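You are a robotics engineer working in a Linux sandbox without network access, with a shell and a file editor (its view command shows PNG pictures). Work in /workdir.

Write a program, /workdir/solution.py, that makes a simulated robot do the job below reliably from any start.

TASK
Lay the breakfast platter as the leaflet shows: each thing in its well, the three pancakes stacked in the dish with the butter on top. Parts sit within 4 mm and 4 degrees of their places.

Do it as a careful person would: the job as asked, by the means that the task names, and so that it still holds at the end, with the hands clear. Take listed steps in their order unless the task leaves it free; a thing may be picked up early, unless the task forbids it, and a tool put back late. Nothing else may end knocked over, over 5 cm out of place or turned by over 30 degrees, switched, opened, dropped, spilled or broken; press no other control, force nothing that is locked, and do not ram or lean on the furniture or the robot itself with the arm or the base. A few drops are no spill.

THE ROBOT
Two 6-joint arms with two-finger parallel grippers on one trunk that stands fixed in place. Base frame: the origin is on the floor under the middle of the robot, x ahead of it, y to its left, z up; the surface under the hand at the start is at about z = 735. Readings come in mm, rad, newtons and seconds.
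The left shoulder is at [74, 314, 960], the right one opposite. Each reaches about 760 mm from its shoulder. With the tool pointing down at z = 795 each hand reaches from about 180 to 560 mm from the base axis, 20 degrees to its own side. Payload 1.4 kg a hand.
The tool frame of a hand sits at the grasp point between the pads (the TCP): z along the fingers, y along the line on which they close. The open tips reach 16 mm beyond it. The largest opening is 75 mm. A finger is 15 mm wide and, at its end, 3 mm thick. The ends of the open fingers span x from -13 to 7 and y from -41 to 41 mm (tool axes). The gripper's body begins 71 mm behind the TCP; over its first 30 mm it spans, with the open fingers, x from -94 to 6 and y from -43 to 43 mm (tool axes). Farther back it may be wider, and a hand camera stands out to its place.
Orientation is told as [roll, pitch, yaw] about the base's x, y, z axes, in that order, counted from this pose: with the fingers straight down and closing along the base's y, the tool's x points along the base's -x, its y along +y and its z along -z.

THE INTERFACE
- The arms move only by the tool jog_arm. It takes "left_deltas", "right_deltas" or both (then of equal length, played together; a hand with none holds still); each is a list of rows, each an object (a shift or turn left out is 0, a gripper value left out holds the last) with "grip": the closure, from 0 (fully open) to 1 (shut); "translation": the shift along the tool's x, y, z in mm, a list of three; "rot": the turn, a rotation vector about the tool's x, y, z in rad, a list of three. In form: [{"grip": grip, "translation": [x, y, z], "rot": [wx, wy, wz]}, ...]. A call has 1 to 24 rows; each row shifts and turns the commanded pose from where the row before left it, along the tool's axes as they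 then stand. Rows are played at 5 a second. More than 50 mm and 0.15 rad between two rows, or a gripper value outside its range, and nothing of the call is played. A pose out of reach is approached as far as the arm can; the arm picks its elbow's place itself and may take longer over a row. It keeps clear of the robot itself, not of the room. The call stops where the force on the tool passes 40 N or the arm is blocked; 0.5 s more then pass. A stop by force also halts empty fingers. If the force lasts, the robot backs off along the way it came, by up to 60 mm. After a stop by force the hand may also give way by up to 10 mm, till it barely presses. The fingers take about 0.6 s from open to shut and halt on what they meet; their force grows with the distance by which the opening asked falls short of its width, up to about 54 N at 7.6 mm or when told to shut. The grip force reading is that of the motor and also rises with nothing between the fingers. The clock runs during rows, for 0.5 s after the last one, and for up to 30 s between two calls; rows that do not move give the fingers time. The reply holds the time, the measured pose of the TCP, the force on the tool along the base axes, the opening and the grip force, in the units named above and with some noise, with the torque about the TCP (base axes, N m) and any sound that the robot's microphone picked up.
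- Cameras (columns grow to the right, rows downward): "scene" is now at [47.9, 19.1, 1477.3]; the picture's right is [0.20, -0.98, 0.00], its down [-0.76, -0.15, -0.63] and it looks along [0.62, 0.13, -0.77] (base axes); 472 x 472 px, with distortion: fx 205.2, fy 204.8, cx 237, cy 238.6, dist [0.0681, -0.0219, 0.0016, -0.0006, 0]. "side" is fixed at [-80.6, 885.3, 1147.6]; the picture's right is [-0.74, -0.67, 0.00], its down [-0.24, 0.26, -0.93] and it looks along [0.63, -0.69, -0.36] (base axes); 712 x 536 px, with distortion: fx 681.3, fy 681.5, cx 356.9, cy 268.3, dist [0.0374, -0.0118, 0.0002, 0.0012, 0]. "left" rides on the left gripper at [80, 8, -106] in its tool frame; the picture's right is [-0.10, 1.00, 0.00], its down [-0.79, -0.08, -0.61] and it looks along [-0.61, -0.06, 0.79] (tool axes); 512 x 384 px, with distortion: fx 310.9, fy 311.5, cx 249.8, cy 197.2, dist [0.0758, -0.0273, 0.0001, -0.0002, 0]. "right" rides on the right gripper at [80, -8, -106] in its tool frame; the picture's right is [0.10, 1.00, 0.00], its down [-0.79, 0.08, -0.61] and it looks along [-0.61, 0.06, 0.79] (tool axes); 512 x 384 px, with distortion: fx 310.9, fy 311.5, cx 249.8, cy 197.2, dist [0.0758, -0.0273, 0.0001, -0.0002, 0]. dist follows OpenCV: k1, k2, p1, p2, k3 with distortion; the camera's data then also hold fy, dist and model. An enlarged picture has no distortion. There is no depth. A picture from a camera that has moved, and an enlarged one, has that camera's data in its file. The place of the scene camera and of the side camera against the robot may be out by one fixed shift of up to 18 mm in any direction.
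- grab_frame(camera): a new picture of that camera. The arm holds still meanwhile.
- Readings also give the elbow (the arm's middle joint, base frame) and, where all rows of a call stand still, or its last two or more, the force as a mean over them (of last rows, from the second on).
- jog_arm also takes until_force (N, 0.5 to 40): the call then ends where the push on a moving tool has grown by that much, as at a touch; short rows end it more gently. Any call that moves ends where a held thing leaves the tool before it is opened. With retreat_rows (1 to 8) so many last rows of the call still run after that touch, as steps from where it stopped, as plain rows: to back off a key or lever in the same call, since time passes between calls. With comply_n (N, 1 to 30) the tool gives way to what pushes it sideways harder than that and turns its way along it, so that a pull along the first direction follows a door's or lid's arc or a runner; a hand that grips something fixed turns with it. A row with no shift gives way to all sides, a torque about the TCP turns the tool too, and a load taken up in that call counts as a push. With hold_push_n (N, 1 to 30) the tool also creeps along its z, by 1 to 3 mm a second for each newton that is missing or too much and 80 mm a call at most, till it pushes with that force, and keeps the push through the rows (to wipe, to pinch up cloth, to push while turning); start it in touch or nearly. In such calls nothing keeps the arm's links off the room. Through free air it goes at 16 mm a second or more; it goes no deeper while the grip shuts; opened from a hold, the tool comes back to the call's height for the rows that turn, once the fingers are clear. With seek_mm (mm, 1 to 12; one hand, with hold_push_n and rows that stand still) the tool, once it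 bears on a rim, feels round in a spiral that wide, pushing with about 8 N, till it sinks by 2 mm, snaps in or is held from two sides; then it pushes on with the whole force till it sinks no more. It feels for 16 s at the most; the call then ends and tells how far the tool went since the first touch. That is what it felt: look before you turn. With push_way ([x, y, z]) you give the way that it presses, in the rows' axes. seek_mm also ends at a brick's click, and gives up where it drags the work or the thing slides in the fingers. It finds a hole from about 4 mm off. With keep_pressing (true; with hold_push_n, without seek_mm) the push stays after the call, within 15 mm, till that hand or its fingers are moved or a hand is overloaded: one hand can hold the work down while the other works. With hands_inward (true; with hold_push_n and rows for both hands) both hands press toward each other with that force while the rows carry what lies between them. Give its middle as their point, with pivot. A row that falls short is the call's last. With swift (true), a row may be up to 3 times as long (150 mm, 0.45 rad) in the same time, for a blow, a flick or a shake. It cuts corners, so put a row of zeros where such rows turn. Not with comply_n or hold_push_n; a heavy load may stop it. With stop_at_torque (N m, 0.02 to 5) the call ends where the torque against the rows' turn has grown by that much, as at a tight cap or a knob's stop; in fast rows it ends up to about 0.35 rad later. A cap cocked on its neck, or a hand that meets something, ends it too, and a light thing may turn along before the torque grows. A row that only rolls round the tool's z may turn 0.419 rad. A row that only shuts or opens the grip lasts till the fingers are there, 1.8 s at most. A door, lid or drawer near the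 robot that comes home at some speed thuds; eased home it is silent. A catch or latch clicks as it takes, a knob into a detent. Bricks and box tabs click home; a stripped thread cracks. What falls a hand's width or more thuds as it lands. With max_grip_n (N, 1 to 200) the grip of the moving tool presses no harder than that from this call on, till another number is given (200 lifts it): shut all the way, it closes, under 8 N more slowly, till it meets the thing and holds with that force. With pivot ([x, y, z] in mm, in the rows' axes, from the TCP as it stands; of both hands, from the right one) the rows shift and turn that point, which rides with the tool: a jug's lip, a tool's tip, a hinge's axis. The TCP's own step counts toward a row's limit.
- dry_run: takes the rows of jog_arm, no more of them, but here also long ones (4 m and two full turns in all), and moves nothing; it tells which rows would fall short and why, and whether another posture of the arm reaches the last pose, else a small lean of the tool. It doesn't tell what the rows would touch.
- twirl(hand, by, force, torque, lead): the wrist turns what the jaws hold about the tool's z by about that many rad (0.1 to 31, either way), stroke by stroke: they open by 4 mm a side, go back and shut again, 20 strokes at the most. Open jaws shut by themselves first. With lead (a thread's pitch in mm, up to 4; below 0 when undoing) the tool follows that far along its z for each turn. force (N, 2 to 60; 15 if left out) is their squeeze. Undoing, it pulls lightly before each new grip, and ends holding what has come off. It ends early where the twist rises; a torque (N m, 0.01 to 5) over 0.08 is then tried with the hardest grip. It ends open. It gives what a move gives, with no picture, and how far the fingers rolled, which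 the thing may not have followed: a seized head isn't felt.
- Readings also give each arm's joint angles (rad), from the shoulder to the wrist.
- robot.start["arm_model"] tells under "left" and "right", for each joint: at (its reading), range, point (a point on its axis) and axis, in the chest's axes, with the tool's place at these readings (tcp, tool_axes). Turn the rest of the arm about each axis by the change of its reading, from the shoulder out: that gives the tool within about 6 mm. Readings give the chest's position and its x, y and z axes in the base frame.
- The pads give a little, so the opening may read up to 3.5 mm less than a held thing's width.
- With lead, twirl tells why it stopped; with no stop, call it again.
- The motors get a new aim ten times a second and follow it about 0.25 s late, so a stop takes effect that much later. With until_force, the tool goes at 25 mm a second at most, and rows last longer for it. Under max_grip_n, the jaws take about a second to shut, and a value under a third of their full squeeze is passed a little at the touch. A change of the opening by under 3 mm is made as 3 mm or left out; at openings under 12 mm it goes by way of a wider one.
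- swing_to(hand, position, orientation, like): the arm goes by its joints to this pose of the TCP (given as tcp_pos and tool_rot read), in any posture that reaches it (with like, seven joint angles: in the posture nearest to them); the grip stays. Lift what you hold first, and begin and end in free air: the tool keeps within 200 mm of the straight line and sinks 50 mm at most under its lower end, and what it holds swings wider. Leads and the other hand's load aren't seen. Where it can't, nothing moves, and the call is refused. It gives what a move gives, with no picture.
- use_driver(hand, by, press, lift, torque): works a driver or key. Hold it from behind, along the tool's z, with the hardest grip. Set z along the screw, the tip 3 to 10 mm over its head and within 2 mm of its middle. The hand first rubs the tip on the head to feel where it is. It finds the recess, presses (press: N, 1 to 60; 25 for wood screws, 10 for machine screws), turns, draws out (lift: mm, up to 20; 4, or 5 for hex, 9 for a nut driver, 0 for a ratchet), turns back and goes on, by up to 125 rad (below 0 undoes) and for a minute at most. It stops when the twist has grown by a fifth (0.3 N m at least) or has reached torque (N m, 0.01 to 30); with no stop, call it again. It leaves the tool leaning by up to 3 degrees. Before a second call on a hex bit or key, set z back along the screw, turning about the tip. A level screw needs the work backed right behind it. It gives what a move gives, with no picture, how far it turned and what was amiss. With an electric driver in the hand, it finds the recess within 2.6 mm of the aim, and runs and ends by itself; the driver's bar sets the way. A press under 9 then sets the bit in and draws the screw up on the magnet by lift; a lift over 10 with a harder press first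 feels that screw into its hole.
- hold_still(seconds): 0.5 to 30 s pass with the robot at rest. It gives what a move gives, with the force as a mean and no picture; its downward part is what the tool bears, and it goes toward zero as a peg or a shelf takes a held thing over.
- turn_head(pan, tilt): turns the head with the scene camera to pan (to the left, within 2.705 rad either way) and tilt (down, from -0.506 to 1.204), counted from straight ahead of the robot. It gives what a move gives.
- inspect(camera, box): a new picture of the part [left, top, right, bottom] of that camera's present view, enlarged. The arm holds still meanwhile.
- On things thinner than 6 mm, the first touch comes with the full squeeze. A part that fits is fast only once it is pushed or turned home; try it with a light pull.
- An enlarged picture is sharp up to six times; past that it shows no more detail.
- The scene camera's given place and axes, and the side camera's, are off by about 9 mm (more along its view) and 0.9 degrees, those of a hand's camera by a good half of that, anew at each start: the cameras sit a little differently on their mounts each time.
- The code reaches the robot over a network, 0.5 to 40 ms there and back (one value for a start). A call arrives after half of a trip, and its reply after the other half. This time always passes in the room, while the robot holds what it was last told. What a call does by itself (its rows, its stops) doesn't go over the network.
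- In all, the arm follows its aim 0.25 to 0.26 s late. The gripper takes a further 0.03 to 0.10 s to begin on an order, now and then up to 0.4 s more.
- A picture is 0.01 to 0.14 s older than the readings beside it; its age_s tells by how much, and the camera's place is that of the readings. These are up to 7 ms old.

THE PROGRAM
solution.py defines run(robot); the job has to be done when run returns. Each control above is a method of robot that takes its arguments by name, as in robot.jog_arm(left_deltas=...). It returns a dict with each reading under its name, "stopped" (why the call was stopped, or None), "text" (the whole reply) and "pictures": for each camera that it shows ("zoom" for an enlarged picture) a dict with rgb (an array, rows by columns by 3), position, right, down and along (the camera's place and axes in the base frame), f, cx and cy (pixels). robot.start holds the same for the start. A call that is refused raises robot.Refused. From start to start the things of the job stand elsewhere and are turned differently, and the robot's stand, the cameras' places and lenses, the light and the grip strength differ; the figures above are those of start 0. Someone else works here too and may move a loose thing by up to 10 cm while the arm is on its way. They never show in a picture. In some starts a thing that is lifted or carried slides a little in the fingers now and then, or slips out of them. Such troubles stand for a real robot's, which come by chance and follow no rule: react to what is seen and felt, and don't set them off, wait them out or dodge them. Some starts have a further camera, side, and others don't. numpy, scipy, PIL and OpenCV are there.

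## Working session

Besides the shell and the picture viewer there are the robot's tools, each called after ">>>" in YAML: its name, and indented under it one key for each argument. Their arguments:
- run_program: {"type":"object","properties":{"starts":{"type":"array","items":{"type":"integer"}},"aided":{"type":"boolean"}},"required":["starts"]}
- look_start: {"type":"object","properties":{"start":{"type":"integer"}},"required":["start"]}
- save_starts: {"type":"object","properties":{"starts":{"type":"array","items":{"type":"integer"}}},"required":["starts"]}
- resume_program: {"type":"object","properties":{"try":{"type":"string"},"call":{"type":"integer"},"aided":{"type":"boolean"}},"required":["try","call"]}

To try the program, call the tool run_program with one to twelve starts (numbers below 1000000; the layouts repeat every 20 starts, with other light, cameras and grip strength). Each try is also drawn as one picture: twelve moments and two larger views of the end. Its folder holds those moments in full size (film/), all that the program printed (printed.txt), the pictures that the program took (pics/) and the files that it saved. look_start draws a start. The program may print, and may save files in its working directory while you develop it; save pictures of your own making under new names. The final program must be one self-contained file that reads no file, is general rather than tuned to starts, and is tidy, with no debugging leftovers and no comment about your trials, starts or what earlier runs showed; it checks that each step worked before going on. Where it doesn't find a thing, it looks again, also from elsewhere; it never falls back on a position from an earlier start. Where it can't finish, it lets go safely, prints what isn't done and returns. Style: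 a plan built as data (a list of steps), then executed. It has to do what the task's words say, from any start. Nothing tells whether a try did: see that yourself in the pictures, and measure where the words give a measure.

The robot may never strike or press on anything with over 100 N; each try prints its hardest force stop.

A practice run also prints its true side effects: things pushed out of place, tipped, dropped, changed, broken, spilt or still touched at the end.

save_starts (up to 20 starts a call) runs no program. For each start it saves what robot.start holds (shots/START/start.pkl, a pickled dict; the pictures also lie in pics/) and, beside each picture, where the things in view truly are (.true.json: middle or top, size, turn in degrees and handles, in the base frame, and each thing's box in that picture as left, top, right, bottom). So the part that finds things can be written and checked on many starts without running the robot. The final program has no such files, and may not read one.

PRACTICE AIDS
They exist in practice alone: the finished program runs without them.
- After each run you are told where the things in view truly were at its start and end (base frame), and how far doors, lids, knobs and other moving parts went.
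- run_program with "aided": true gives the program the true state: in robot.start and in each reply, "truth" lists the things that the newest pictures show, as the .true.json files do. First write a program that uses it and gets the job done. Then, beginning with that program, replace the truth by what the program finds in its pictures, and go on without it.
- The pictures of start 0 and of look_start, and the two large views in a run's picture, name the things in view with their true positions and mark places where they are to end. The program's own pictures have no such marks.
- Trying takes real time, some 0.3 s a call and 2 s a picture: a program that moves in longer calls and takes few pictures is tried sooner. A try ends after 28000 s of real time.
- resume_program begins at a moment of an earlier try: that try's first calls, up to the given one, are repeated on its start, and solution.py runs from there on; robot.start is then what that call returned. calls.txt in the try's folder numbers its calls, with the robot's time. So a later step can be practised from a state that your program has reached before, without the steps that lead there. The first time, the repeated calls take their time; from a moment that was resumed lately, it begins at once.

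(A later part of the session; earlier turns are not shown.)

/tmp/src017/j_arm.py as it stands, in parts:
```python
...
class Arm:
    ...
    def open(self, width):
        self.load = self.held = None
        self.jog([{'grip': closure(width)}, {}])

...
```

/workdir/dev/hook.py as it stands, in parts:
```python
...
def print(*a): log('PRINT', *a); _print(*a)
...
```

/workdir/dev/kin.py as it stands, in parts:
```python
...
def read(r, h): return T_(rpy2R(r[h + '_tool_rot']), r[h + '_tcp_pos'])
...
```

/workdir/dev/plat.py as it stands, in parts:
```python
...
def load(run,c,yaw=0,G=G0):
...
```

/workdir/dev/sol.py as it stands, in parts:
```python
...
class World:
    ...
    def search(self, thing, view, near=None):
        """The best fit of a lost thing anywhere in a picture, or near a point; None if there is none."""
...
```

>>> run_program:
  starts: [169,164,165,167,160,171]
  aided: true

```text
start 169: the program ran to its end; ended at 1486 s after 679 calls; force stops 0; side effects: none; picture: runs/062_start169/film.png
truly, at the start (base frame, mm): breakfast platter middle [406.0, -32.0, 742.0], turned -91.0 degrees; blue pancake dish middle [480.0, 434.0, 755.0], turned -152.0 degrees; mini pancake middle [351.0, 377.0, 755.0], turned -89.0 degrees; mini pancake middle [345.0, 231.0, 755.0], turned 123.0 degrees; mini pancake middle [263.0, 362.0, 755.0], turned 51.0 degrees; butter cube middle [251.0, 203.0, 750.0], turned -27.0 degrees; white egg cup middle [535.0, 195.0, 762.0], turned -97.0 degrees; boiled egg middle [436.0, 276.0, 770.0], turned -176.0 degrees; blue coffee cup middle [511.0, -291.0, 772.0], turned -121.0 degrees; corked syrup cruet middle [626.0, -416.0, 756.0], turned -89.0 degrees; white jam pot middle [488.0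, -394.0, 763.0], turned 174.0 degrees; jam pot lid middle [399.0, -456.0, 756.0], turned 157.0 degrees; rolled red napkin middle [336.0, -263.0, 759.0], turned -91.0 degrees; dessert fork middle [335.0, -323.0, 751.0], turned -89.0 degrees; egg spoon middle [334.0, -379.0, 751.0], turned -93.0 degrees; green prep board middle [397.0, -352.0, 739.0], turned -91.0 degrees
truly, at the end (base frame, mm): breakfast platter middle [406.0, -32.0, 742.0], turned -90.0 degrees; blue pancake dish middle [365.0, -32.0, 758.0], turned 91.0 degrees; mini pancake middle [364.0, -31.0, 811.0], turned -104.0 degrees; mini pancake middle [367.0, -32.0, 763.0], turned 133.0 degrees; mini pancake middle [365.0, -32.0, 787.0], turned 108.0 degrees; butter cube middle [365.0, -32.0, 830.0], turned -91.0 degrees; white egg cup middle [466.0, -166.0, 764.0], turned -39.0 degrees; boiled egg middle [466.0, -166.0, 801.0], turned -142.0 degrees; blue coffee cup middle [341.0, -183.0, 774.0], turned -90.0 degrees; corked syrup cruet middle [478.0, -75.0, 790.0], turned -125.0 degrees; white jam pot middle [479.0, 6.0, 765.0], turned -108.0 degrees; jam pot lid middle [478.0, 6.0, 792.0], turned -110.0 degrees; rolled red napkin middle [386.0, 113.0, 762.0], turned -90.0 degrees; dessert fork middle [377.0, 60.0, 753.0], turned -90.0 degrees; egg spoon middle [376.0, -118.0, 753.0], turned -90.0 degrees; green prep board middle [397.0, -352.0, 739.0], turned -91.0 degrees
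pancake: practice: forgotten
cruet: practice: forgotten
egg: practice: forgotten
lid: practice: forgotten
cup: the right arm stopped: stopped in row 6 (right hand): the held thing left the tool; the commanded pose is now the measured one
spoon: the right arm stopped: stopped in row 6 (right hand): the held thing left the tool; the commanded pose is now the measured one
The platter is laid.

start 164: the program ran to its end; ended at 1704 s after 759 calls; force stops 0; side effects: none; picture: runs/062_start164/film.png
truly, at the start (base frame, mm): breakfast platter middle [365.0, 75.0, 742.0], turned -90.0 degrees; blue pancake dish middle [433.0, 445.0, 756.0], turned -90.0 degrees; mini pancake middle [311.0, 506.0, 755.0], turned 139.0 degrees; mini pancake middle [300.0, 385.0, 755.0], turned -20.0 degrees; mini pancake middle [198.0, 413.0, 755.0], turned -3.0 degrees; butter cube middle [195.0, 308.0, 750.0], turned -170.0 degrees; white egg cup middle [380.0, 305.0, 762.0], turned -102.0 degrees; boiled egg middle [299.0, 272.0, 767.0], turned 45.0 degrees; blue coffee cup middle [454.0, -164.0, 772.0], turned -21.0 degrees; corked syrup cruet middle [580.0, -318.0, 756.0], turned -79.0 degrees; white jam pot middle [404.0, -386.0, 761.0], turned -141.0 degrees; jam pot lid middle [309.0, -307.0, 756.0], turned 40.0 degrees; rolled red napkin middle [306.0, -175.0, 759.0], turned -98.0 degrees; dessert fork middle [274.0, -234.0, 751.0], turned -85.0 degrees; egg spoon middle [211.0, -399.0, 751.0], turned 176.0 degrees; green prep board middle [338.0, -259.0, 739.0], turned -87.0 degrees
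truly, at the end (base frame, mm): breakfast platter middle [365.0, 75.0, 742.0], turned -90.0 degrees; blue pancake dish middle [324.0, 76.0, 758.0], turned 46.0 degrees; mini pancake middle [325.0, 75.0, 811.0], turned 134.0 degrees; mini pancake middle [326.0, 75.0, 763.0], turned -18.0 degrees; mini pancake middle [326.0, 75.0, 787.0], turned 24.0 degrees; butter cube middle [326.0, 74.0, 830.0], turned -1.0 degrees; white egg cup middle [426.0, -60.0, 764.0], turned 55.0 degrees; boiled egg middle [426.0, -60.0, 800.0], turned 145.0 degrees; blue coffee cup middle [302.0, -76.0, 774.0], turned -90.0 degrees; corked syrup cruet middle [438.0, 33.0, 790.0], turned -175.0 degrees; white jam pot middle [438.0, 115.0, 765.0], turned 12.0 degrees; jam pot lid middle [437.0, 114.0, 792.0], turned 149.0 degrees; rolled red napkin middle [343.0, 221.0, 762.0], turned -90.0 degrees; dessert fork middle [339.0, 167.0, 753.0], turned -90.0 degrees; egg spoon middle [340.0, -13.0, 756.0], turned 91.0 degrees; green prep board middle [345.0, 403.0, 746.0], turned -90.0 degrees
pancake: practice: forgotten
pot: practice: forgotten
egg: practice: forgotten
lid: practice: forgotten
spoon: the left arm stopped: stopped in row 6 (left hand): the held thing left the tool; the commanded pose is now the measured one
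The platter is laid.

start 165: the program ran to its end; ended at 1772 s after 809 calls; force stops 0; side effects: none; picture: runs/062_start165/film.png
truly, at the start (base frame, mm): breakfast platter middle [515.0, 25.0, 742.0], turned -90.0 degrees; blue pancake dish middle [644.0, 439.0, 756.0], turned -55.0 degrees; mini pancake middle [345.0, 310.0, 755.0], turned -172.0 degrees; mini pancake middle [567.0, 245.0, 755.0], turned -91.0 degrees; mini pancake middle [381.0, 440.0, 755.0], turned -166.0 degrees; butter cube middle [321.0, 398.0, 747.0], turned 91.0 degrees; white egg cup middle [484.0, 250.0, 762.0], turned 180.0 degrees; boiled egg middle [375.0, 215.0, 762.0], turned -36.0 degrees; blue coffee cup middle [615.0, -246.0, 772.0], turned -157.0 degrees; corked syrup cruet middle [718.0, -431.0, 756.0], turned 91.0 degrees; white jam pot middle [551.0, -341.0, 763.0], turned -140.0 degrees; jam pot lid middle [448.0, -412.0, 756.0], turned -11.0 degrees; rolled red napkin middle [425.0, -213.0, 759.0], turned -89.0 degrees; dessert fork middle [456.0, -270.0, 751.0], turned 78.0 degrees; egg spoon middle [340.0, -364.0, 751.0], turned 173.0 degrees; green prep board middle [495.0, 353.0, 746.0], turned -90.0 degrees
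truly, at the end (base frame, mm): breakfast platter middle [515.0, 25.0, 742.0], turned -90.0 degrees; blue pancake dish middle [474.0, 25.0, 758.0], turned -151.0 degrees; mini pancake middle [476.0, 25.0, 787.0], turned -55.0 degrees; mini pancake middle [474.0, 25.0, 763.0], turned 99.0 degrees; mini pancake middle [476.0, 24.0, 811.0], turned -58.0 degrees; butter cube middle [476.0, 24.0, 830.0], turned -180.0 degrees; white egg cup middle [578.0, -111.0, 764.0], turned 81.0 degrees; boiled egg middle [578.0, -111.0, 801.0], turned -53.0 degrees; blue coffee cup middle [452.0, -126.0, 774.0], turned -91.0 degrees; corked syrup cruet middle [588.0, -16.0, 790.0], turned -53.0 degrees; white jam pot middle [588.0, 66.0, 765.0], turned -93.0 degrees; jam pot lid middle [588.0, 65.0, 792.0], turned -13.0 degrees; rolled red napkin middle [495.0, 169.0, 762.0], turned -90.0 degrees; dessert fork middle [487.0, 118.0, 753.0], turned -90.0 degrees; egg spoon middle [485.0, -62.0, 753.0], turned -90.0 degrees; green prep board middle [495.0, 353.0, 746.0], turned -90.0 degrees
pancake: practice: forgotten
butter: practice: forgotten
egg: practice: forgotten
napkin: practice: forgotten
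The platter is laid.

start 167: the program ran to its end; ended at 1445 s after 652 calls; force stops 0; side effects: none; picture: runs/062_start167/film.png
truly, at the start (base frame, mm): breakfast platter middle [365.0, 75.0, 742.0], turned -90.0 degrees; blue pancake dish middle [459.0, 502.0, 756.0], turned 63.0 degrees; mini pancake middle [316.0, 481.0, 755.0], turned -90.0 degrees; mini pancake middle [317.0, 357.0, 755.0], turned 16.0 degrees; mini pancake middle [225.0, 447.0, 755.0], turned 175.0 degrees; butter cube middle [183.0, 286.0, 747.0], turned -173.0 degrees; white egg cup middle [387.0, 323.0, 762.0], turned -90.0 degrees; boiled egg middle [486.0, 265.0, 758.0], turned 165.0 degrees; blue coffee cup middle [472.0, -213.0, 772.0], turned -85.0 degrees; corked syrup cruet middle [446.0, -371.0, 788.0], turned 130.0 degrees; white jam pot middle [410.0, -297.0, 763.0], turned -180.0 degrees; jam pot lid middle [342.0, -377.0, 755.0], turned -116.0 degrees; rolled red napkin middle [344.0, -157.0, 759.0], turned 76.0 degrees; dessert fork middle [291.0, -221.0, 751.0], turned -91.0 degrees; egg spoon middle [238.0, -319.0, 751.0], turned 24.0 degrees; green prep board middle [352.0, -252.0, 739.0], turned -93.0 degrees
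truly, at the end (base frame, mm): breakfast platter middle [365.0, 75.0, 742.0], turned -90.0 degrees; blue pancake dish middle [325.0, 75.0, 758.0], turned 68.0 degrees; mini pancake middle [324.0, 75.0, 811.0], turned 31.0 degrees; mini pancake middle [324.0, 75.0, 763.0], turned 115.0 degrees; mini pancake middle [324.0, 75.0, 787.0], turned 161.0 degrees; butter cube middle [324.0, 74.0, 830.0], turned -90.0 degrees; white egg cup middle [426.0, -60.0, 764.0], turned 122.0 degrees; boiled egg middle [426.0, -60.0, 801.0], turned -112.0 degrees; blue coffee cup middle [302.0, -76.0, 774.0], turned -90.0 degrees; corked syrup cruet middle [438.0, 32.0, 790.0], turned -33.0 degrees; white jam pot middle [438.0, 115.0, 765.0], turned -76.0 degrees; jam pot lid middle [437.0, 115.0, 792.0], turned 22.0 degrees; rolled red napkin middle [344.0, 222.0, 762.0], turned 90.0 degrees; dessert fork middle [338.0, 167.0, 753.0], turned -91.0 degrees; egg spoon middle [338.0, -12.0, 753.0], turned -90.0 degrees; green prep board middle [354.0, 407.0, 746.0], turned -90.0 degrees
pancake: practice: forgotten
butter: practice: forgotten
cruet: the right arm stopped: stopped in row 9 (right hand): the held thing left the tool; the commanded pose is now the measured one
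egg: practice: forgotten
napkin: practice: forgotten
The platter is laid.

start 160: the program ran to its end; ended at 2272 s after 1011 calls; force stops 0; side effects: breakfast pancake1 broken; picture: runs/062_start160/film.png
truly, at the start (base frame, mm): breakfast platter middle [465.0, 125.0, 742.0], turned -90.0 degrees; blue pancake dish middle [618.0, 548.0, 755.0], turned -99.0 degrees; mini pancake middle [324.0, 535.0, 755.0], turned -53.0 degrees; mini pancake middle [404.0, 396.0, 755.0], turned 53.0 degrees; mini pancake middle [305.0, 440.0, 755.0], turned -10.0 degrees; butter cube middle [603.0, 435.0, 750.0], turned 167.0 degrees; white egg cup middle [497.0, 367.0, 762.0], turned 127.0 degrees; boiled egg middle [613.0, 311.0, 755.0], turned 69.0 degrees; blue coffee cup middle [596.0, -161.0, 772.0], turned 1.0 degrees; corked syrup cruet middle [678.0, -249.0, 756.0], turned 97.0 degrees; white jam pot middle [515.0, -293.0, 763.0], turned -92.0 degrees; jam pot lid middle [369.0, -317.0, 756.0], turned -123.0 degrees; rolled red napkin middle [391.0, -112.0, 759.0], turned -92.0 degrees; dessert fork middle [388.0, -172.0, 751.0], turned -90.0 degrees; egg spoon middle [386.0, -227.0, 751.0], turned -94.0 degrees; wooden crank knob middle [560.0, -490.0, 753.0], turned -90.0 degrees
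truly, at the end (base frame, mm): breakfast platter middle [465.0, 125.0, 742.0], turned -90.0 degrees; blue pancake dish middle [426.0, 124.0, 758.0], turned -99.0 degrees; mini pancake middle [424.0, 126.0, 806.0], turned -39.0 degrees; mini pancake middle [426.0, 127.0, 760.0], turned 70.0 degrees; mini pancake middle [426.0, 127.0, 782.0], turned 139.0 degrees; butter cube middle [425.0, 125.0, 825.0], turned 90.0 degrees; white egg cup middle [527.0, -9.0, 764.0], turned -60.0 degrees; boiled egg middle [527.0, -9.0, 801.0], turned 104.0 degrees; blue coffee cup middle [596.0, -161.0, 772.0], turned 1.0 degrees; corked syrup cruet middle [538.0, 83.0, 790.0], turned 72.0 degrees; white jam pot middle [538.0, 165.0, 765.0], turned 18.0 degrees; jam pot lid middle [537.0, 165.0, 792.0], turned -67.0 degrees; rolled red napkin middle [391.0, -112.0, 760.0], turned -92.0 degrees; dessert fork middle [388.0, -172.0, 751.0], turned -90.0 degrees; egg spoon middle [386.0, -227.0, 751.0], turned -94.0 degrees; green prep board middle [445.0, 455.0, 746.0], turned -90.0 degrees
pancake: the fingers find nothing to hold
pancake: practice: forgotten
butter: practice: forgotten
pot: practice: forgotten
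egg: practice: forgotten
egg: the egg is not where it was
egg cup: the fingers did not get down around the egg cup
Giving up: practice ends
Not in its place: cup, napkin, spoon, fork

start 171: the program ran to its end; ended at 1663 s after 779 calls; force stops 0; side effects: none; picture: runs/062_start171/film.png
truly, at the start (base frame, mm): breakfast platter middle [469.0, 119.0, 742.0], turned -88.0 degrees; blue pancake dish middle [666.0, 501.0, 756.0], turned -176.0 degrees; mini pancake middle [520.0, 567.0, 755.0], turned -50.0 degrees; mini pancake middle [460.0, 431.0, 755.0], turned -20.0 degrees; mini pancake middle [428.0, 576.0, 753.0], turned -137.0 degrees; butter cube middle [361.0, 546.0, 750.0], turned 29.0 degrees; white egg cup middle [438.0, 350.0, 762.0], turned 40.0 degrees; boiled egg middle [565.0, 384.0, 770.0], turned 139.0 degrees; blue coffee cup middle [616.0, -165.0, 772.0], turned 172.0 degrees; corked syrup cruet middle [643.0, -276.0, 788.0], turned 21.0 degrees; white jam pot middle [565.0, -315.0, 763.0], turned -75.0 degrees; jam pot lid middle [394.0, -317.0, 756.0], turned -85.0 degrees; rolled red napkin middle [429.0, -118.0, 759.0], turned -93.0 degrees; dessert fork middle [426.0, -178.0, 751.0], turned -91.0 degrees; egg spoon middle [423.0, -234.0, 751.0], turned -95.0 degrees; green prep board middle [505.0, 449.0, 746.0], turned -90.0 degrees
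truly, at the end (base frame, mm): breakfast platter middle [469.0, 119.0, 742.0], turned -88.0 degrees; blue pancake dish middle [428.0, 118.0, 758.0], turned -84.0 degrees; mini pancake middle [429.0, 119.0, 811.0], turned -38.0 degrees; mini pancake middle [428.0, 117.0, 763.0], turned 102.0 degrees; mini pancake middle [428.0, 118.0, 787.0], turned 17.0 degrees; butter cube middle [429.0, 118.0, 830.0], turned -179.0 degrees; white egg cup middle [535.0, -15.0, 764.0], turned 18.0 degrees; boiled egg middle [535.0, -15.0, 801.0], turned 178.0 degrees; blue coffee cup middle [410.0, -34.0, 774.0], turned -88.0 degrees; corked syrup cruet middle [543.0, 78.0, 790.0], turned 39.0 degrees; white jam pot middle [540.0, 161.0, 765.0], turned -133.0 degrees; jam pot lid middle [540.0, 161.0, 792.0], turned 100.0 degrees; rolled red napkin middle [444.0, 263.0, 762.0], turned -89.0 degrees; dessert fork middle [436.0, 212.0, 753.0], turned -89.0 degrees; egg spoon middle [441.0, 28.0, 753.0], turned -89.0 degrees; green prep board middle [505.0, 449.0, 746.0], turned -90.0 degrees
pancake: practice: forgotten
egg: practice: forgotten
lid: practice: forgotten
napkin: practice: forgotten
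The platter is laid.
```

```bash
cd /workdir; grep -n -E 'pinch|pick|PRINT|error' runs/062_start160/log.txt | cut -c1-220 | head -90; ls -la runs/062_start160
```

```text
40:[77] pick dish left True tilt 35.05 open 25.60 miss [ 0.8 -0.5  0.8] opening 3.40 54.10
56:[95] error dish [ 0.6 -0.9  0.3] 0.40
62:[111] pinch 50.50 50.70 0.10
63:[113] pinch 50.50 50.70 0.00
64:[115] pinch 50.50 50.70 0.00
65:[117] pinch 49.80 49.80 0.10
66:[119] pinch 49.10 48.60 0.00
67:[121] pinch 48.40 48.60 0.20
68:[123] pinch 47.70 47.70 0.10
69:[125] pinch 47.00 46.60 0.10
70:[127] pinch 46.30 46.60 0.10
71:[129] pinch 45.60 45.40 0.00
72:[130] PRINT pancake: the fingers find nothing to hold
80:[142] pinch 50.50 50.90 1.80
81:[142] pick pancake left True tilt 1.73 open 74.50 miss [-0.2 -0.5 -0.2] opening 50.90 1.80
97:[158] error pancake [ 0.1  0.7 -4. ] 0.85
105:[166] pinch 50.50 50.10 2.80
106:[166] pick pancake left True tilt 0.80 open 74.50 miss [-1.  -0.4 -0.5] opening 50.10 2.80
122:[180] error pancake [ 0.8  2.7 -3.6] 0.72
127:[183] error pancake [-0.5  2.2 -0.4] 0.05
133:[191] pinch 50.50 50.40 2.60
134:[191] pick pancake left True tilt 0.82 open 74.50 miss [-0.1  0.5 -0.2] opening 50.40 2.60
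154:[210] error pancake [-1.4  4.2 -0.6] 0.01
162:[219] pinch 50.50 50.90 2.20
163:[219] pick pancake left True tilt 1.59 open 74.50 miss [-0.3 -0.4 -0.1] opening 50.90 2.20
179:[233] error pancake [ 1.3  2.4 -1. ] 0.01
185:[243] pinch 50.50 49.30 2.70
186:[243] pick pancake left True tilt 0.34 open 74.50 miss [-0.5 -1.   0. ] opening 49.30 2.70
196:[256] PRINT pancake: practice: forgotten
233:[290] pinch 21.20 21.00 4.50
234:[290] pick butter left True tilt 31.83 open 45.20 miss [0.5 0.2 0. ] opening 21.00 4.50
244:[301] PRINT butter: practice: forgotten
271:[328] pinch 21.20 21.30 2.30
272:[328] pick butter left True tilt 0.57 open 45.20 miss [ 0.5 -0.4  0.5] opening 21.30 2.30
292:[345] error butter [-0.6 -1.6 -3.5] 0.36
300:[356] pinch 21.20 21.40 2.20
301:[356] pick butter left True tilt 0.27 open 45.20 miss [ 0.9  0.1 -0.2] opening 21.40 2.20
321:[377] error butter [-0.3 -0.8 -3.4] 0.65
329:[388] pinch 21.20 21.00 4.70
330:[388] pick butter left True tilt 0.45 open 45.20 miss [-0.6  0.6 -0.8] opening 21.00 4.70
350:[412] error butter [ 0.3  0.1 -3.9] 0.52
355:[414] error butter [ 0.3  0.2 -2.1] 0.31
361:[423] pick egg cup left True tilt 28.37 open 64.00 miss [ 0.4 -1.  -0.6] opening 39.80 26.30
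377:[440] error egg cup [-0.9  1.3  0.4] 0.39
383:[450] pick cruet right False tilt 36.20 open 59.60 miss [-0.5 -0.4 -0.9] opening 41.30 26.90
393:[464] error cruet [-236.8 -100.1  -34.8] 90.26
399:[476] pick cruet left True tilt 48.14 open 63.60 miss [-0.5  0.1 -0.3] opening 41.00 32.20
418:[499] error cruet [-1.2  0.   0.1] 0.08
424:[510] pick pot right False tilt 0.45 open 68.00 miss [ 0.7 -0.2 -0.1] opening 45.10 26.50
434:[522] error pot [-232.7 -202.1  -10.4] 0.81
440:[533] pick pot left True tilt 7.89 open 68.00 miss [ 1.3 -0.5  0.7] opening 45.30 25.80
450:[545] PRINT pot: practice: forgotten
479:[577] pick egg left False tilt 21.63 open 64.60 miss [0.9 0.5 0.5] opening 41.40 7.30
489:[589] error egg [-0.3  3.8 -0.5] 31.90
503:[605] pick egg right True tilt 35.11 open 64.60 miss [0.1 1.2 0. ] opening 41.80 13.80
512:[619] PRINT egg: practice: forgotten
540:[659] pick egg right False tilt 7.21 open 64.60 miss [-0.2  0.6 -0.7] opening 41.30 13.70
550:[670] error egg cup [-15.2 -18.5   3.9] 80.74
557:[679] pick egg cup right False tilt 45.96 open 64.00 miss [-0.3 -0.2 -0.8] opening 40.30 26.50
567:[691] error egg cup [-51.4 -15.4   5.2] 0.20
574:[705] pick egg cup left True tilt 28.46 open 64.00 miss [-0.7 -0.6 -1.1] opening 40.60 26.70
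590:[725] error egg cup [-0.8  1.   0.4] 0.46
599:[745] pick egg right False tilt 7.11 open 64.60 miss [-0.5  0.  -0.6] opening 40.60 12.20
610:[759] error egg [-0.6 -0.5 -0. ] 21.04
624:[779] pick egg left True tilt 34.18 open 64.60 miss [-0.  -0.8 -0.8] opening 41.00 13.90
641:[794] PRINT egg: the egg is not where it was
671:[838] PRINT egg cup: the fingers did not get down around the egg cup
678:[846] pick egg cup right False tilt 46.29 open 64.00 miss [-0.4  0.2 -0.7] opening 40.20 26.70
688:[859] error egg cup [-50.9 -15.8   5.2] 0.13
695:[872] pick egg cup left True tilt 28.45 open 64.00 miss [0.5 0.4 0.6] opening 40.60 27.10
711:[890] error egg cup [-0.5  1.4  0.5] 0.20
717:[899] pick egg right False tilt 35.22 open 60.60 miss [0.2 0.3 0.8] opening 41.60 8.70
728:[911] error egg [-1.8  5.9 -9.3] 113.90
742:[930] pick egg left True tilt 27.33 open 64.60 miss [ 1.  -0.4 -0.5] opening 40.60 13.50
761:[950] error egg [0.6 0.2 0.7] 0.46
767:[962] pick lid right False tilt 1.19 open 36.60 miss [0.1 0.7 0.3] opening 13.80 31.60
777:[975] error lid [-231.9 -202.2  -43.3] 0.12
783:[989] pick lid left True tilt 6.74 open 36.60 miss [-0.3  0.8  1.5] opening 13.80 32.10
799:[1008] error lid [-2.1  0.3  0.3] 0.10
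800:[1008] PRINT Giving up: practice ends
801:[1011] PRINT Not in its place: cup, napkin, spoon, fork
total 64400
drwxr-xr-x   4 agent agent     4096 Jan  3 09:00 .
drwxr-xr-x 205 agent agent     4096 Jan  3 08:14 ..
-rw-r--r--   1 agent agent 64679953 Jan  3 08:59 calls.pkl
-rw-r--r--   1 agent agent    21150 Jan  1  1970 calls.txt
drwxr-xr-x   2 agent agent     4096 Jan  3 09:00 film
-rw-r--r--   1 agent agent  1006412 Jan  1  1970 film.png
-rw-r--r--   1 agent agent    50185 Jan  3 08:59 log.txt
drwxr-xr-x   2 agent agent    20480 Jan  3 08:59 pics
-rw-r--r--   1 agent agent      307 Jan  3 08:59 printed.txt
-rw-r--r--   1 agent agent   136096 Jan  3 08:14 solution.py
```

```bash
cd /workdir; grep -h -E 'pinch' runs/062_start1{69,64,65,67,71}/log.txt | cut -c1-220; n=$(grep -n 'dropped' runs/062_start164/log.txt | head -1 | cut -d: -f1); tail -n +$n runs/062_start164/log.txt | grep -v -E 'settle|anchor|bow|confirm' | cut -c1-260 | head -70
```

```text
[100] pinch 50.50 50.40 1.70
[124] pinch 50.50 49.10 3.20
[164] pinch 50.50 50.40 2.60
[194] pinch 21.20 21.60 1.20
[196] pinch 21.20 20.80 4.80
[110] pinch 50.50 50.40 2.30
[132] pinch 50.50 51.00 2.20
[160] pinch 50.50 50.10 2.40
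[208] pinch 21.20 21.30 2.40
[232] pinch 21.20 21.00 4.70
[108] pinch 50.50 50.30 2.50
[132] pinch 50.50 51.10 2.60
[171] pinch 50.50 49.60 3.00
[201] pinch 21.20 21.10 4.30
[112] pinch 50.50 50.20 2.10
[142] pinch 50.50 50.40 2.60
[169] pinch 50.50 50.90 2.70
[215] pinch 21.20 20.60 5.30
[129] pinch 50.50 50.60 2.70
[155] pinch 50.50 50.90 2.40
[181] pinch 50.50 49.30 2.50
[227] pinch 21.20 21.40 1.50
[229] pinch 21.20 21.10 3.60
[584] dropped 46
[585] TRUTH dropped spoon [298.0, 411.0, 755.0] -128.00 90 seen None
[594] spot spoon p[289.1 412.5 756.2] z[ 0.8  -0.6  -0.01] g0.59 m0.77 s1.00
[594] spot spoon p[289.1 412.5 756.2] z[ 0.8  -0.6  -0.01] g0.59 m0.77 s1.00
[595] TRUTH after spoon [298.0, 411.0, 755.0] -128.00 90 seen [289.1 412.5 756.2] [ 0.  1. -0.]
[598] measure spoon p[291.3 411.  755.2] z[-0.79  0.61  0.  ] g0.86 m0.85,0.87 s1.00,1.00
[600] measure spoon p[289.6 413.3 755.3] z[-0.79  0.61  0.02] g0.91 m0.96,0.87,0.88 s1.00,1.00,0.96
[600] cost 22.21
[603] measure spoon p[290.5 414.  755.1] z[-0.79  0.61 -0.01] g0.91 m0.89,0.89,0.94 s1.00,0.96,1.00
[603] cost 20.99
[609] pick spoon left False tilt 1.96 open 37.80 miss [-0.6 -0.  -0.6] opening 15.10 31.00
[611] PRINT spoon: the left arm stopped: stopped in row 6 (left hand): the held thing left the tool; the commanded pose is now the measured one
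[614] TRUTH after spoon [291.0, 415.0, 751.0] 124.00 180 seen None
[621] spot spoon p[283.9 416.7 750.8] z[0.01 0.   1.  ] g0.57 m0.72 s1.00
[621] spot spoon p[283.9 416.7 750.8] z[0.01 0.   1.  ] g0.57 m0.72 s1.00
[622] TRUTH after spoon [291.0, 415.0, 751.0] 124.00 180 seen [283.9 416.7 750.8] [-0.  0.  1.]
[622] cost 6.98
[624] measure spoon p[281.1 415.8 750.5] z[0.01 0.01 1.  ] g0.72 m0.72,0.72 s1.00,0.76
[624] cost 5.79
[631] pick spoon left True tilt 6.92 open 26.90 miss [ 0.6  0.3 -0.7] opening 5.00 31.60
[635] held spoon p[332.8  -9.4 791.2] z[-0.   -0.01  1.  ] g0.84 m0.84 s0.44 [-1.4  0.4 -0.2] [0.1 0.  0.9]
[637] held spoon p[331.6 -11.1 767.3] z[0.   0.01 1.  ] g1.00 m1.00 s0.44 [-0.4  0.3 -0.1] [-0.   0.1 -0.2]
[642] above [ 0.4 -0.7  0. ]
[643] down [-2.9  0.7 -0.2] 1.00
[644] opened 16 [ 0.8  0.5 -0.1]
[647]   options p[334.1 -10.3 753.8] z[0.03 0.02 1.  ] g0.72 m0.72 s0.74 0.35 p[332.3 -10.2 752.9] z[-0.  0.  1.] g0.77 m0.77 s0.74 0 p[330.  -10.  755.1] z[0.   0.26 0.97] g0.78 m0.78 s0.72 0.15 p[333.   -9.8 755.1] z[-0.   -0.26  0.97] g0.73 m0.73 s0.73 0.15
[647] measure spoon p[332.3 -10.2 752.9] z[-0.  0.  1.] g0.77 m0.77 s0.74
[650]   options p[333.4 -10.5 755.5] z[0.05 0.1  0.99] g0.81 m0.71,0.88 s0.74,1.00 0.14 p[333.2 -11.8 752.9] z[-0.  0.  1.] g0.74 m0.62,0.83 s0.74,1.00 0 p[333.5 -10.9 755.1] z[-0.01  0.26  0.97] g0.74 m0.52,0.91 s0.73,1.00 0.04 p[332.8 -10.7 755.3] z[ 0.   -0
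[650] measure spoon p[333.2 -11.8 752.9] z[-0.  0.  1.] g0.74 m0.62,0.83 s0.74,1.00
[650] error spoon [ 2.8 -0.7  0. ] 0.72
[651] TRUTH after spoon [340.0, -13.0, 756.0] 91.00 165 seen [333.2 -11.8 752.9] [ 0. -0.  1.]
[651] cost 14.28
[654]   options p[333.3 -10.4 755.9] z[0.04 0.08 1.  ] g0.77 m0.70,0.86,0.73 s0.74,1.00,0.78 0.14 p[332.4 -10.7 753.2] z[0. 0. 1.] g0.75 m0.77,0.78,0.70 s0.74,1.00,0.78 0 p[330.8 -10.4 754.8] z[0.   0.26 0.97] g0.71 m0.77,0.60,0.79 s0.72,1.00,0.76 0.04 p[332.8
[654] measure spoon p[332.4 -10.7 753.2] z[0. 0. 1.] g0.75 m0.77,0.78,0.70 s0.74,1.00,0.78
[654] error spoon [2.1 0.4 0.3] 0.06
[655] TRUTH after spoon [340.0, -13.0, 756.0] 91.00 165 seen [332.4 -10.7 753.2] [-0. -0.  1.]
[655] cost 6.12
[659] measure fork p[ 268.  -231.3  750.7] z[ 0. -0.  1.] g0.96 m0.96,0.97 s1.00,0.90
[659] cost 4.95
[666] pick fork right False tilt 0.05 open 26.90 miss [ 0.5 -0.4 -0.1] opening 5.00 30.10
[670] held fork p[ 289.6 -221.6  790.7] z[-0.    0.01  1.  ] g0.96 m0.96 s0.39 [-0.5 -0.2 -0.2] [-0.   0.6 -0.8]
[673] above [0.1 0.4 0. ]
[674] down [-0.3  0.6  0. ] 0
[675] opened 16 [-0.   0.1  0.1]
[678] measure fork p[ 289.2 -224.   750.7] z[0. 0. 1.] g0.99 m0.99 s0.88
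[678] error fork [ -40.5 -393.9   -2.2] 89.92
[678] cost 3.08
[681] measure fork p[ 289.6 -225.   750.8] z[ 0.   -0.01  1.  ] g0.95 m0.96,0.95 s0.88,0.97
[681] cost 1.95
[687] pick fork right True tilt 20.31 open 41.20 miss [-0.9 -0.  -0.1] opening 19.30 31.10
[692] held fork p[330.3 168.5 785.8] z[-0.    0.01  1.  ] g0.94 m0.94 s0.60 [ 0.2 -0.5  0. ] [ 0.2  0.3 -0.5]
[694] held fork p[330.8 170.3 765.9] z[-0.01 -0.    1.  ] g0.92 m0.92 s0.61 [0.1 0.1 0. ] [ 0.   0.1 -0.1]
[696] above [-0.1  0.3  0. ]
[698] down [-0.   0.5 -3. ] 4.00
[699] above [-0.4  0.1  0. ]
[701] down [-0.6 -1.7 -8.2] 4.00
[703] held fork p[329.4 168.7 765.5] z[0.01 0.   1.  ] g0.92 m0.92 s0.61 [-0.  0.  0.] [-0.  -0.2 -0.1]
[704] above [-0.6 -0.3  0. ]
[706] down [-1.7 -1.8 -8. ] 4.00
[708] above [-0.3 -0.6  0. ]
[710] down [-0.6 -2.1 -7.8] 4.00
[713] above [0.3 0.1 0. ]
[715] down [-0.6 -1.7 -7.8] 4.00
[717] held fork p[328.2 168.4 761. ] z[0.01 0.   1.  ] g0.94 m0.94 s0.63 [-0.  -0.1  0. ] [-0.1 -0.3  0.1]
[719] above [-0.1  0.   0. ]
[721] down [-0.4 -1.8 -8.3] 4.00
[723] above [0.2 0.4 0. ]
[725] down [ 0.2 -0.4 -3.6] 4.00
[741] above [0.3 2.2 0. ]
[744] down [ 1.1  0.6 -1.7] 4.00
```

```bash
cd /workdir; sed -n 56,97p runs/062_start160/log.txt | cut -c1-220; python - <<'EOF'
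import pickle,numpy as np
st,c=pickle.load(open('/workdir/runs/062_start160/calls.pkl','rb'))
for i in range(94,143):
    n,k,r=c[i]
    t=[(t['centre'],t.get('size')) for t in r.get('truth') or [] if 'mini pancake' in t['name']]
    print(i+1,n,r.get('time'),np.round(r.get('left_tcp_pos',[0]),1),r.get('left_contact_force'),r.get('left_opening'),r.get('left_finger_force'),t if n!='jog_arm' else '')
EOF
```

```text
[95] error dish [ 0.6 -0.9  0.3] 0.40
[95] cost 0.00
[97] measure pancake p[397.7 391.9 755. ] z[0.   0.01 1.  ] g0.89 m0.95,0.83 s1.00,1.00
[97] cost -1.12
[99] settle 0 False -0.47
[110] settle 10 False 4.03
[111] pinch 50.50 50.70 0.10
[113] pinch 50.50 50.70 0.00
[115] pinch 50.50 50.70 0.00
[117] pinch 49.80 49.80 0.10
[119] pinch 49.10 48.60 0.00
[121] pinch 48.40 48.60 0.20
[123] pinch 47.70 47.70 0.10
[125] pinch 47.00 46.60 0.10
[127] pinch 46.30 46.60 0.10
[129] pinch 45.60 45.40 0.00
[130] PRINT pancake: the fingers find nothing to hold
[132] cost 0.00
[134] measure pancake p[423.7 458.5 753.7] z[0.02 0.01 1.  ] g0.82 m0.82 s1.00
[134] cost -1.11
[136] measure pancake p[423.4 459.9 752.6] z[0.03 0.01 1.  ] g0.84 m0.85,0.82 s1.00,1.00
[136] cost -1.06
[138] settle 0 False 0.57
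[141] settle 2 False -0.23
[142] pinch 50.50 50.90 1.80
[142] pick pancake left True tilt 1.73 open 74.50 miss [-0.2 -0.5 -0.2] opening 50.90 1.80
[143] bow [-40   0] 196.67 155.06
[145] anchor [0.9 0.4 0.2] [ 0.  -0.   0.1]
[145] held pancake p[420.  117.6 801.2] z[0.02 0.04 1.  ] g0.71 m0.71 s0.91 [0.4 0.4 0.4] [-0.6  1.9 -0.1]
[147] anchor [-0.3 -1.1 -0.1] [ 0.   0.  -0.1]
[147] held pancake p[422.6 124.7 770.1] z[-0.01 -0.04  1.  ] g0.77 m0.77 s0.90 [-0.7 -0.  -0.1] [-0.2 -2.1  0. ]
[149] settle 2 True -8.53
[149] above [-0.5 -0.2  0. ]
[150] down [0.6 0.  2.2] 0.00
[151] opened 16 [ 0.1  0.  -0. ]
[154] anchor [ 0.1 -0.   0.2] [ 0. -0.  0.]
[154]   options p[420.7 121.  763.1] z[-0.   -0.01  1.  ] g0.78 m0.78 s1.00 0.35 p[420.6 121.  762.9] z[-0. -0.  1.] g0.74 m0.74 s1.00 0
[154] measure pancake p[420.6 121.  762.9] z[-0. -0.  1.] g0.74 m0.74 s1.00
[158] anchor [-0.4  0.3 -0.5] [ 0.   0.1 -0. ]
[158]   options p[420.8 121.8 759. ] z[0.01 0.   1.  ] g0.92 m0.99,0.84 s0.84,0.74 0.14 p[420.7 121.8 762.4] z[-0. -0.  1.] g0.72 m0.74,0.70 s1.00,0.86 0
[158] measure pancake p[420.8 121.8 759. ] z[0.01 0.   1.  ] g0.92 m0.99,0.84 s0.84,0.74
[158] error pancake [ 0.1  0.7 -4. ] 0.85
95 grab_frame None [0] None None None [([324.0, 535.0, 755.0], [55.0, 55.0, 24.0]), ([404.0, 396.0, 755.0], [55.0, 55.0, 24.0]), ([305.0, 440.0, 755.0], [55.0, 55.0, 24.0])]
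96 jog_arm 251.6 [404.6 398.6 821.1] [0.8, -0.1, 0.5] 74.7 0.2 
97 grab_frame None [0] None None None [([324.0, 535.0, 755.0], [55.0, 55.0, 24.0]), ([404.0, 396.0, 755.0], [55.0, 55.0, 24.0]), ([305.0, 440.0, 755.0], [55.0, 55.0, 24.0])]
98 jog_arm 252.9 [404.5 398.6 821.1] [1.1, -0.6, 0.4] 74.7 0.0 
99 jog_arm 254.9 [404.5 396.9 794.5] [1.6, -0.7, -0.4] 74.7 0.0 
100 jog_arm 256.9 [403.4 396.4 778.5] [0.5, -1.2, 5.7] 74.6 0.0 
101 jog_arm 258.4 [403.4 396.6 775.7] [-1.8, -1.9, 9.9] 74.6 0.1 
102 jog_arm 259.9 [403.6 396.9 773.5] [-2.9, -3.7, 13.4] 74.4 0.0 
103 jog_arm 261.5 [403.8 397.5 772. ] [-1.0, -2.6, 14.2] 74.4 0.0 
104 jog_arm 263.0 [403.9 397.9 770.2] [-0.8, -3.5, 14.2] 74.4 0.0 
105 jog_arm 264.6 [404.3 398.2 770.4] [-2.6, -4.3, 16.2] 74.4 0.0 
106 jog_arm 266.2 [406.1 396.  758.5] [-1.1, -1.6, 11.8] 74.6 0.0 
107 jog_arm 267.7 [406.  396.1 758.9] [-1.1, -1.5, 7.6] 74.6 0.0 
108 jog_arm 269.3 [406.1 396.2 759.3] [-0.1, -2.1, 5.3] 74.6 0.0 
109 jog_arm 270.8 [405.9 396.3 759.7] [-0.3, -2.0, 3.9] 74.6 0.1 
110 jog_arm 272.3 [404.8 398.6 760. ] [3.0, -0.4, 0.6] 74.7 0.1 
111 jog_arm 273.7 [404.7 398.6 759.9] [2.2, 0.7, 0.9] 50.7 0.1 
112 jog_arm 274.6 [404.6 398.6 759.9] [2.2, -0.3, 0.4] 59.7 0.0 
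113 jog_arm 275.9 [404.4 398.6 759.8] [1.3, -0.6, 0.4] 50.7 0.0 
114 jog_arm 276.9 [404.3 398.6 759.8] [2.8, 0.6, 0.9] 59.7 0.0 
115 jog_arm 278.2 [404.3 399.2 759.8] [1.5, -0.2, 0.4] 50.7 0.0 
116 jog_arm 279.1 [404.1 399.  759.8] [1.5, -0.4, 0.6] 58.7 0.0 
117 jog_arm 280.5 [404.  399.2 759.8] [0.5, -0.5, 0.7] 49.8 0.1 
118 jog_arm 281.4 [403.9 399.1 759.8] [0.2, -1.3, 2.5] 57.6 0.1 
119 jog_arm 282.7 [403.8 399.2 759.8] [0.8, -0.3, 0.4] 48.6 0.0 
120 jog_arm 283.6 [403.7 399.  759.6] [0.2, 0.3, 1.1] 57.6 0.1 
121 jog_arm 285.0 [403.7 399.1 759.6] [1.1, -0.2, 1.1] 48.6 0.2 
122 jog_arm 285.9 [403.6 399.  759.6] [0.2, 0.0, 1.3] 56.6 0.0 
123 jog_arm 287.2 [403.5 399.2 759.6] [-0.4, 0.0, 0.0] 47.7 0.1 
124 jog_arm 288.0 [403.5 399.3 759.6] [0.6, 0.2, 0.7] 55.7 0.0 
125 jog_arm 289.3 [403.4 399.4 759.6] [0.9, -0.4, 0.4] 46.6 0.1 
126 jog_arm 290.2 [402.9 398.9 759.9] [-0.1, -0.2, 1.1] 55.5 0.0 
127 jog_arm 291.6 [402.9 399.  759.9] [-0.4, 0.0, 0.2] 46.6 0.1 
128 jog_arm 292.5 [403.3 399.2 759.8] [3.0, 0.9, 0.7] 54.6 0.0 
129 jog_arm 293.8 [403.  399.3 759.8] [1.4, -0.7, 0.4] 45.4 0.0 
130 jog_arm 294.8 [402.8 399.2 759.8] [-0.6, -0.6, 1.6] 53.4 0.0 
131 jog_arm 295.7 [402.6 398.3 760.2] [2.7, -0.7, 1.5] 67.4 0.0 
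132 jog_arm 298.2 [401.6 401.8 817. ] [-0.4, 0.7, -1.1] 67.5 0.1 
133 jog_arm 303.7 [401.7 399.4 818.1] [0.5, 0.2, 0.2] 74.6 0.0 
134 grab_frame None [0] None None None [([324.0, 537.0, 755.0], [55.0, 55.0, 24.0]), ([431.0, 465.0, 752.0], [55.0, 55.0, 24.0]), ([305.0, 442.0, 755.0], [55.0, 55.0, 24.0])]
135 jog_arm 306.8 [428.2 464.2 816.8] [-2.6, -1.0, -0.8] 74.6 0.0 
136 grab_frame None [0] None None None [([324.0, 537.0, 755.0], [55.0, 55.0, 24.0]), ([431.0, 465.0, 752.0], [55.0, 55.0, 24.0]), ([305.0, 442.0, 755.0], [55.0, 55.0, 24.0])]
137 jog_arm 308.1 [428.4 464.3 816.9] [-1.9, -1.2, -1.0] 74.6 0.0 
138 jog_arm 310.3 [430.2 464.9 782.9] [-0.9, -0.5, -0.1] 74.6 0.1 
139 jog_arm 312.1 [430.4 463.9 765.4] [-0.3, 1.0, -0.6] 74.6 0.0 
140 jog_arm 313.6 [430.6 463.8 762.5] [-1.3, -0.9, -0.5] 74.6 0.0 
141 jog_arm 315.2 [431.5 464.  763.7] [-0.1, 0.3, -0.1] 74.6 0.0 
142 jog_arm 316.5 [431.4 463.8 763.8] [-3.4, -1.3, -0.6] 50.9 1.8 
143 jog_arm 318.4 [432.6 464.2 790.3] [-0.6, 1.1, -0.9] 50.9 2.4 
```

```bash
cd /workdir; grep -h -E 'did not close|not where it was|did not get down|find nothing' runs/0[2-5]*/printed.txt | sort | uniq -c | sort -rn | head -30; python - <<'EOF'
import glob,re
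for f in sorted(glob.glob('/workdir/runs/0[2-6]*/printed.txt')):
    L=open(f).read().splitlines()
    if L and re.search('did not close|not where it was|did not get down|find nothing',L[0]): print(f.split('/')[-2],L[:2])
EOF
```

```text
     22 fork: the fingers did not close on the fork as expected
     17 the fingers did not close on the butter as expected
     16 pancake: the pancake is not where it was
     10 butter: the fingers did not get down around the butter
      4 pancake: the fingers did not close on the pancake as expected
      4 egg cup: the egg cup is not where it was
      4 butter: the butter is not where it was
      3 spoon: the fingers did not get down around the spoon
      3 cruet: the fingers did not get down around the cruet
      3 cruet: the fingers did not close on the cruet as expected
      2 pancake: the fingers did not get down around the pancake
      2 fork: the fork is not where it was
      2 cup: the cup is not where it was
      2 cruet: the cruet is not where it was
      2 butter: the fingers did not close on the butter as expected
      1 the butter is not where it was
      1 napkin: the fingers did not get down around the napkin
      1 egg: the fingers did not get down around the egg
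      1 egg cup: the fingers did not close on the egg cup as expected
      1 egg cup: the egg is not where it was
024_start7 ['butter: the fingers did not get down around the butter', 'butter: the fingers did not get down around the butter']
025_start15 ['cup: the cup is not where it was', 'cup: no way to move the cup']
025_start7 ['butter: the fingers did not get down around the butter', 'butter: the fingers did not get down around the butter']
025_start8 ['napkin: the fingers did not get down around the napkin', 'The platter is laid.']
026_start44 ['butter: the fingers did not close on the butter as expected', 'cruet: practice drop']
030_start82 ['egg: the fingers did not get down around the egg', 'egg: the egg cannot be put there the way it is held']
033_start106 ['butter: the fingers did not close on the butter as expected', 'The platter is laid.']
033_start113 ['cup: the cup is not where it was', 'The platter is laid.']
043_start86 ['the fingers did not close on the butter as expected', 'dish: the butter cannot be put there the way it is held']
043_start94 ['the fingers did not close on the butter as expected', 'no way to move the butter']
044_start101 ['the fingers did not close on the butter as expected', 'the fingers did not close on the butter as expected']
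044_start106 ['the fingers did not close on the butter as expected', 'The platter is laid.']
045_start101 ['the butter is not where it was', 'The platter is laid.']
045_start86 ['the fingers did not close on the butter as expected', 'the fingers did not close on the butter as expected']
045_start94 ['the fingers did not close on the butter as expected', 'no way to move the butter']
062_start160 ['pancake: the fingers find nothing to hold', 'pancake: practice: forgotten']
```

```bash
cd /workdir; ls runs/062_start160/pics | sed -n 50,90p | tr '\n' ' '; ls -la runs/*/calls.pkl | awk '{print $5,$9}' | tr '\n' ' '
```

```text
067_right.png 069_right.json 069_right.png 073_right.json 073_right.png 075_right.json 075_right.png 079_right.json 079_right.png 084_right.json 084_right.png 089_left.json 089_left.png 1007_left.json 1007_left.png 1011_left.json 1011_left.png 1014_left.json 1014_left.png 1019_right.json 1019_right.png 1029_right.json 1029_right.png 1039_right.json 1039_right.png 103_left.json 103_left.png 1043_left.json 1043_left.png 1057_left.json 1057_left.png 1059_left.json 1059_left.png 105_left.json 105_left.png 1070_left.json 1070_left.png 1073_left.json 1073_left.png 114_left.json 114_left.png 7518324 runs/011_start1/calls.pkl 31712928 runs/017_start1/calls.pkl 30728761 runs/017_start18/calls.pkl 36865766 runs/019_start1/calls.pkl 32164809 runs/019_start18/calls.pkl 3531439 runs/022_start1/calls.pkl 3569353 runs/023_start1/calls.pkl 40798372 runs/024_start9/calls.pkl 40756518 runs/025_start0/calls.pkl 38390554 runs/025_start10/calls.pkl 40008918 runs/025_start14/calls.pkl 40251900 runs/025_start6/calls.pkl 39212626 runs/029_start64/calls.pkl 40221427 runs/029_start67/calls.pkl 38532692 runs/029_start69/calls.pkl 38318461 runs/029_start70/calls.pkl 38993095 runs/029_start72/calls.pkl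 40102157 runs/029_start74/calls.pkl 35810469 runs/029_start75/calls.pkl 33652976 runs/032_start42/calls.pkl 33638212 runs/032_start51/calls.pkl 22878368 runs/032_start93/calls.pkl 40256111 runs/033_start106/calls.pkl 38381118 runs/033_start114/calls.pkl 35734541 runs/033_start98/calls.pkl 35763190 runs/033_start99/calls.pkl 27443472 runs/043_start106/calls.pkl 27557609 runs/043_start82/calls.pkl 22827156 runs/043_start86/calls.pkl 24481115 runs/043_start93/calls.pkl 15753141 runs/043_start94/calls.pkl 29591025 runs/043_start97/calls.pkl 21281180 runs/044_start101/calls.pkl 27343553 runs/044_start106/calls.pkl 23776480 runs/044_start109/calls.pkl 26476368 runs/044_start82/calls.pkl 20356057 runs/044_start86/calls.pkl 24178612 runs/044_start93/calls.pkl 25973948 runs/044_start94/calls.pkl 28656402 runs/044_start97/calls.pkl 26514429 runs/045_start101/calls.pkl 20438539 runs/045_start106/calls.pkl 24084732 runs/045_start109/calls.pkl 25055698 runs/045_start86/calls.pkl 30327898 runs/045_start97/calls.pkl 10911677 runs/049_start101/calls.pkl 11391714 runs/049_start106/calls.pkl 10498906 runs/049_start109/calls.pkl 11308071 runs/049_start134/calls.pkl 10916134 runs/049_start86/calls.pkl 10923147 runs/049_start94/calls.pkl 10923431 runs/050_start101/calls.pkl 11393969 runs/050_start106/calls.pkl 10506279 runs/050_start109/calls.pkl 11321703 runs/050_start134/calls.pkl 10915632 runs/050_start86/calls.pkl 10915826 runs/051_start101/calls.pkl 11392375 runs/051_start106/calls.pkl 10499517 runs/051_start109/calls.pkl 11316733 runs/051_start134/calls.pkl 18409223 runs/052_start101/calls.pkl 18354948 runs/052_start106/calls.pkl 17219887 runs/052_start109/calls.pkl 19406057 runs/052_start134/calls.pkl 18463975 runs/052_start86/calls.pkl 5712 runs/059_start147/calls.pkl 13091613 runs/060_start147/calls.pkl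 31612414 runs/061_start145/calls.pkl 64679953 runs/062_start160/calls.pkl 54940517 runs/062_start164/calls.pkl 59316339 runs/062_start165/calls.pkl 53445511 runs/062_start167/calls.pkl 52539813 runs/062_start169/calls.pkl 58017361 runs/062_start171/calls.pkl 
```

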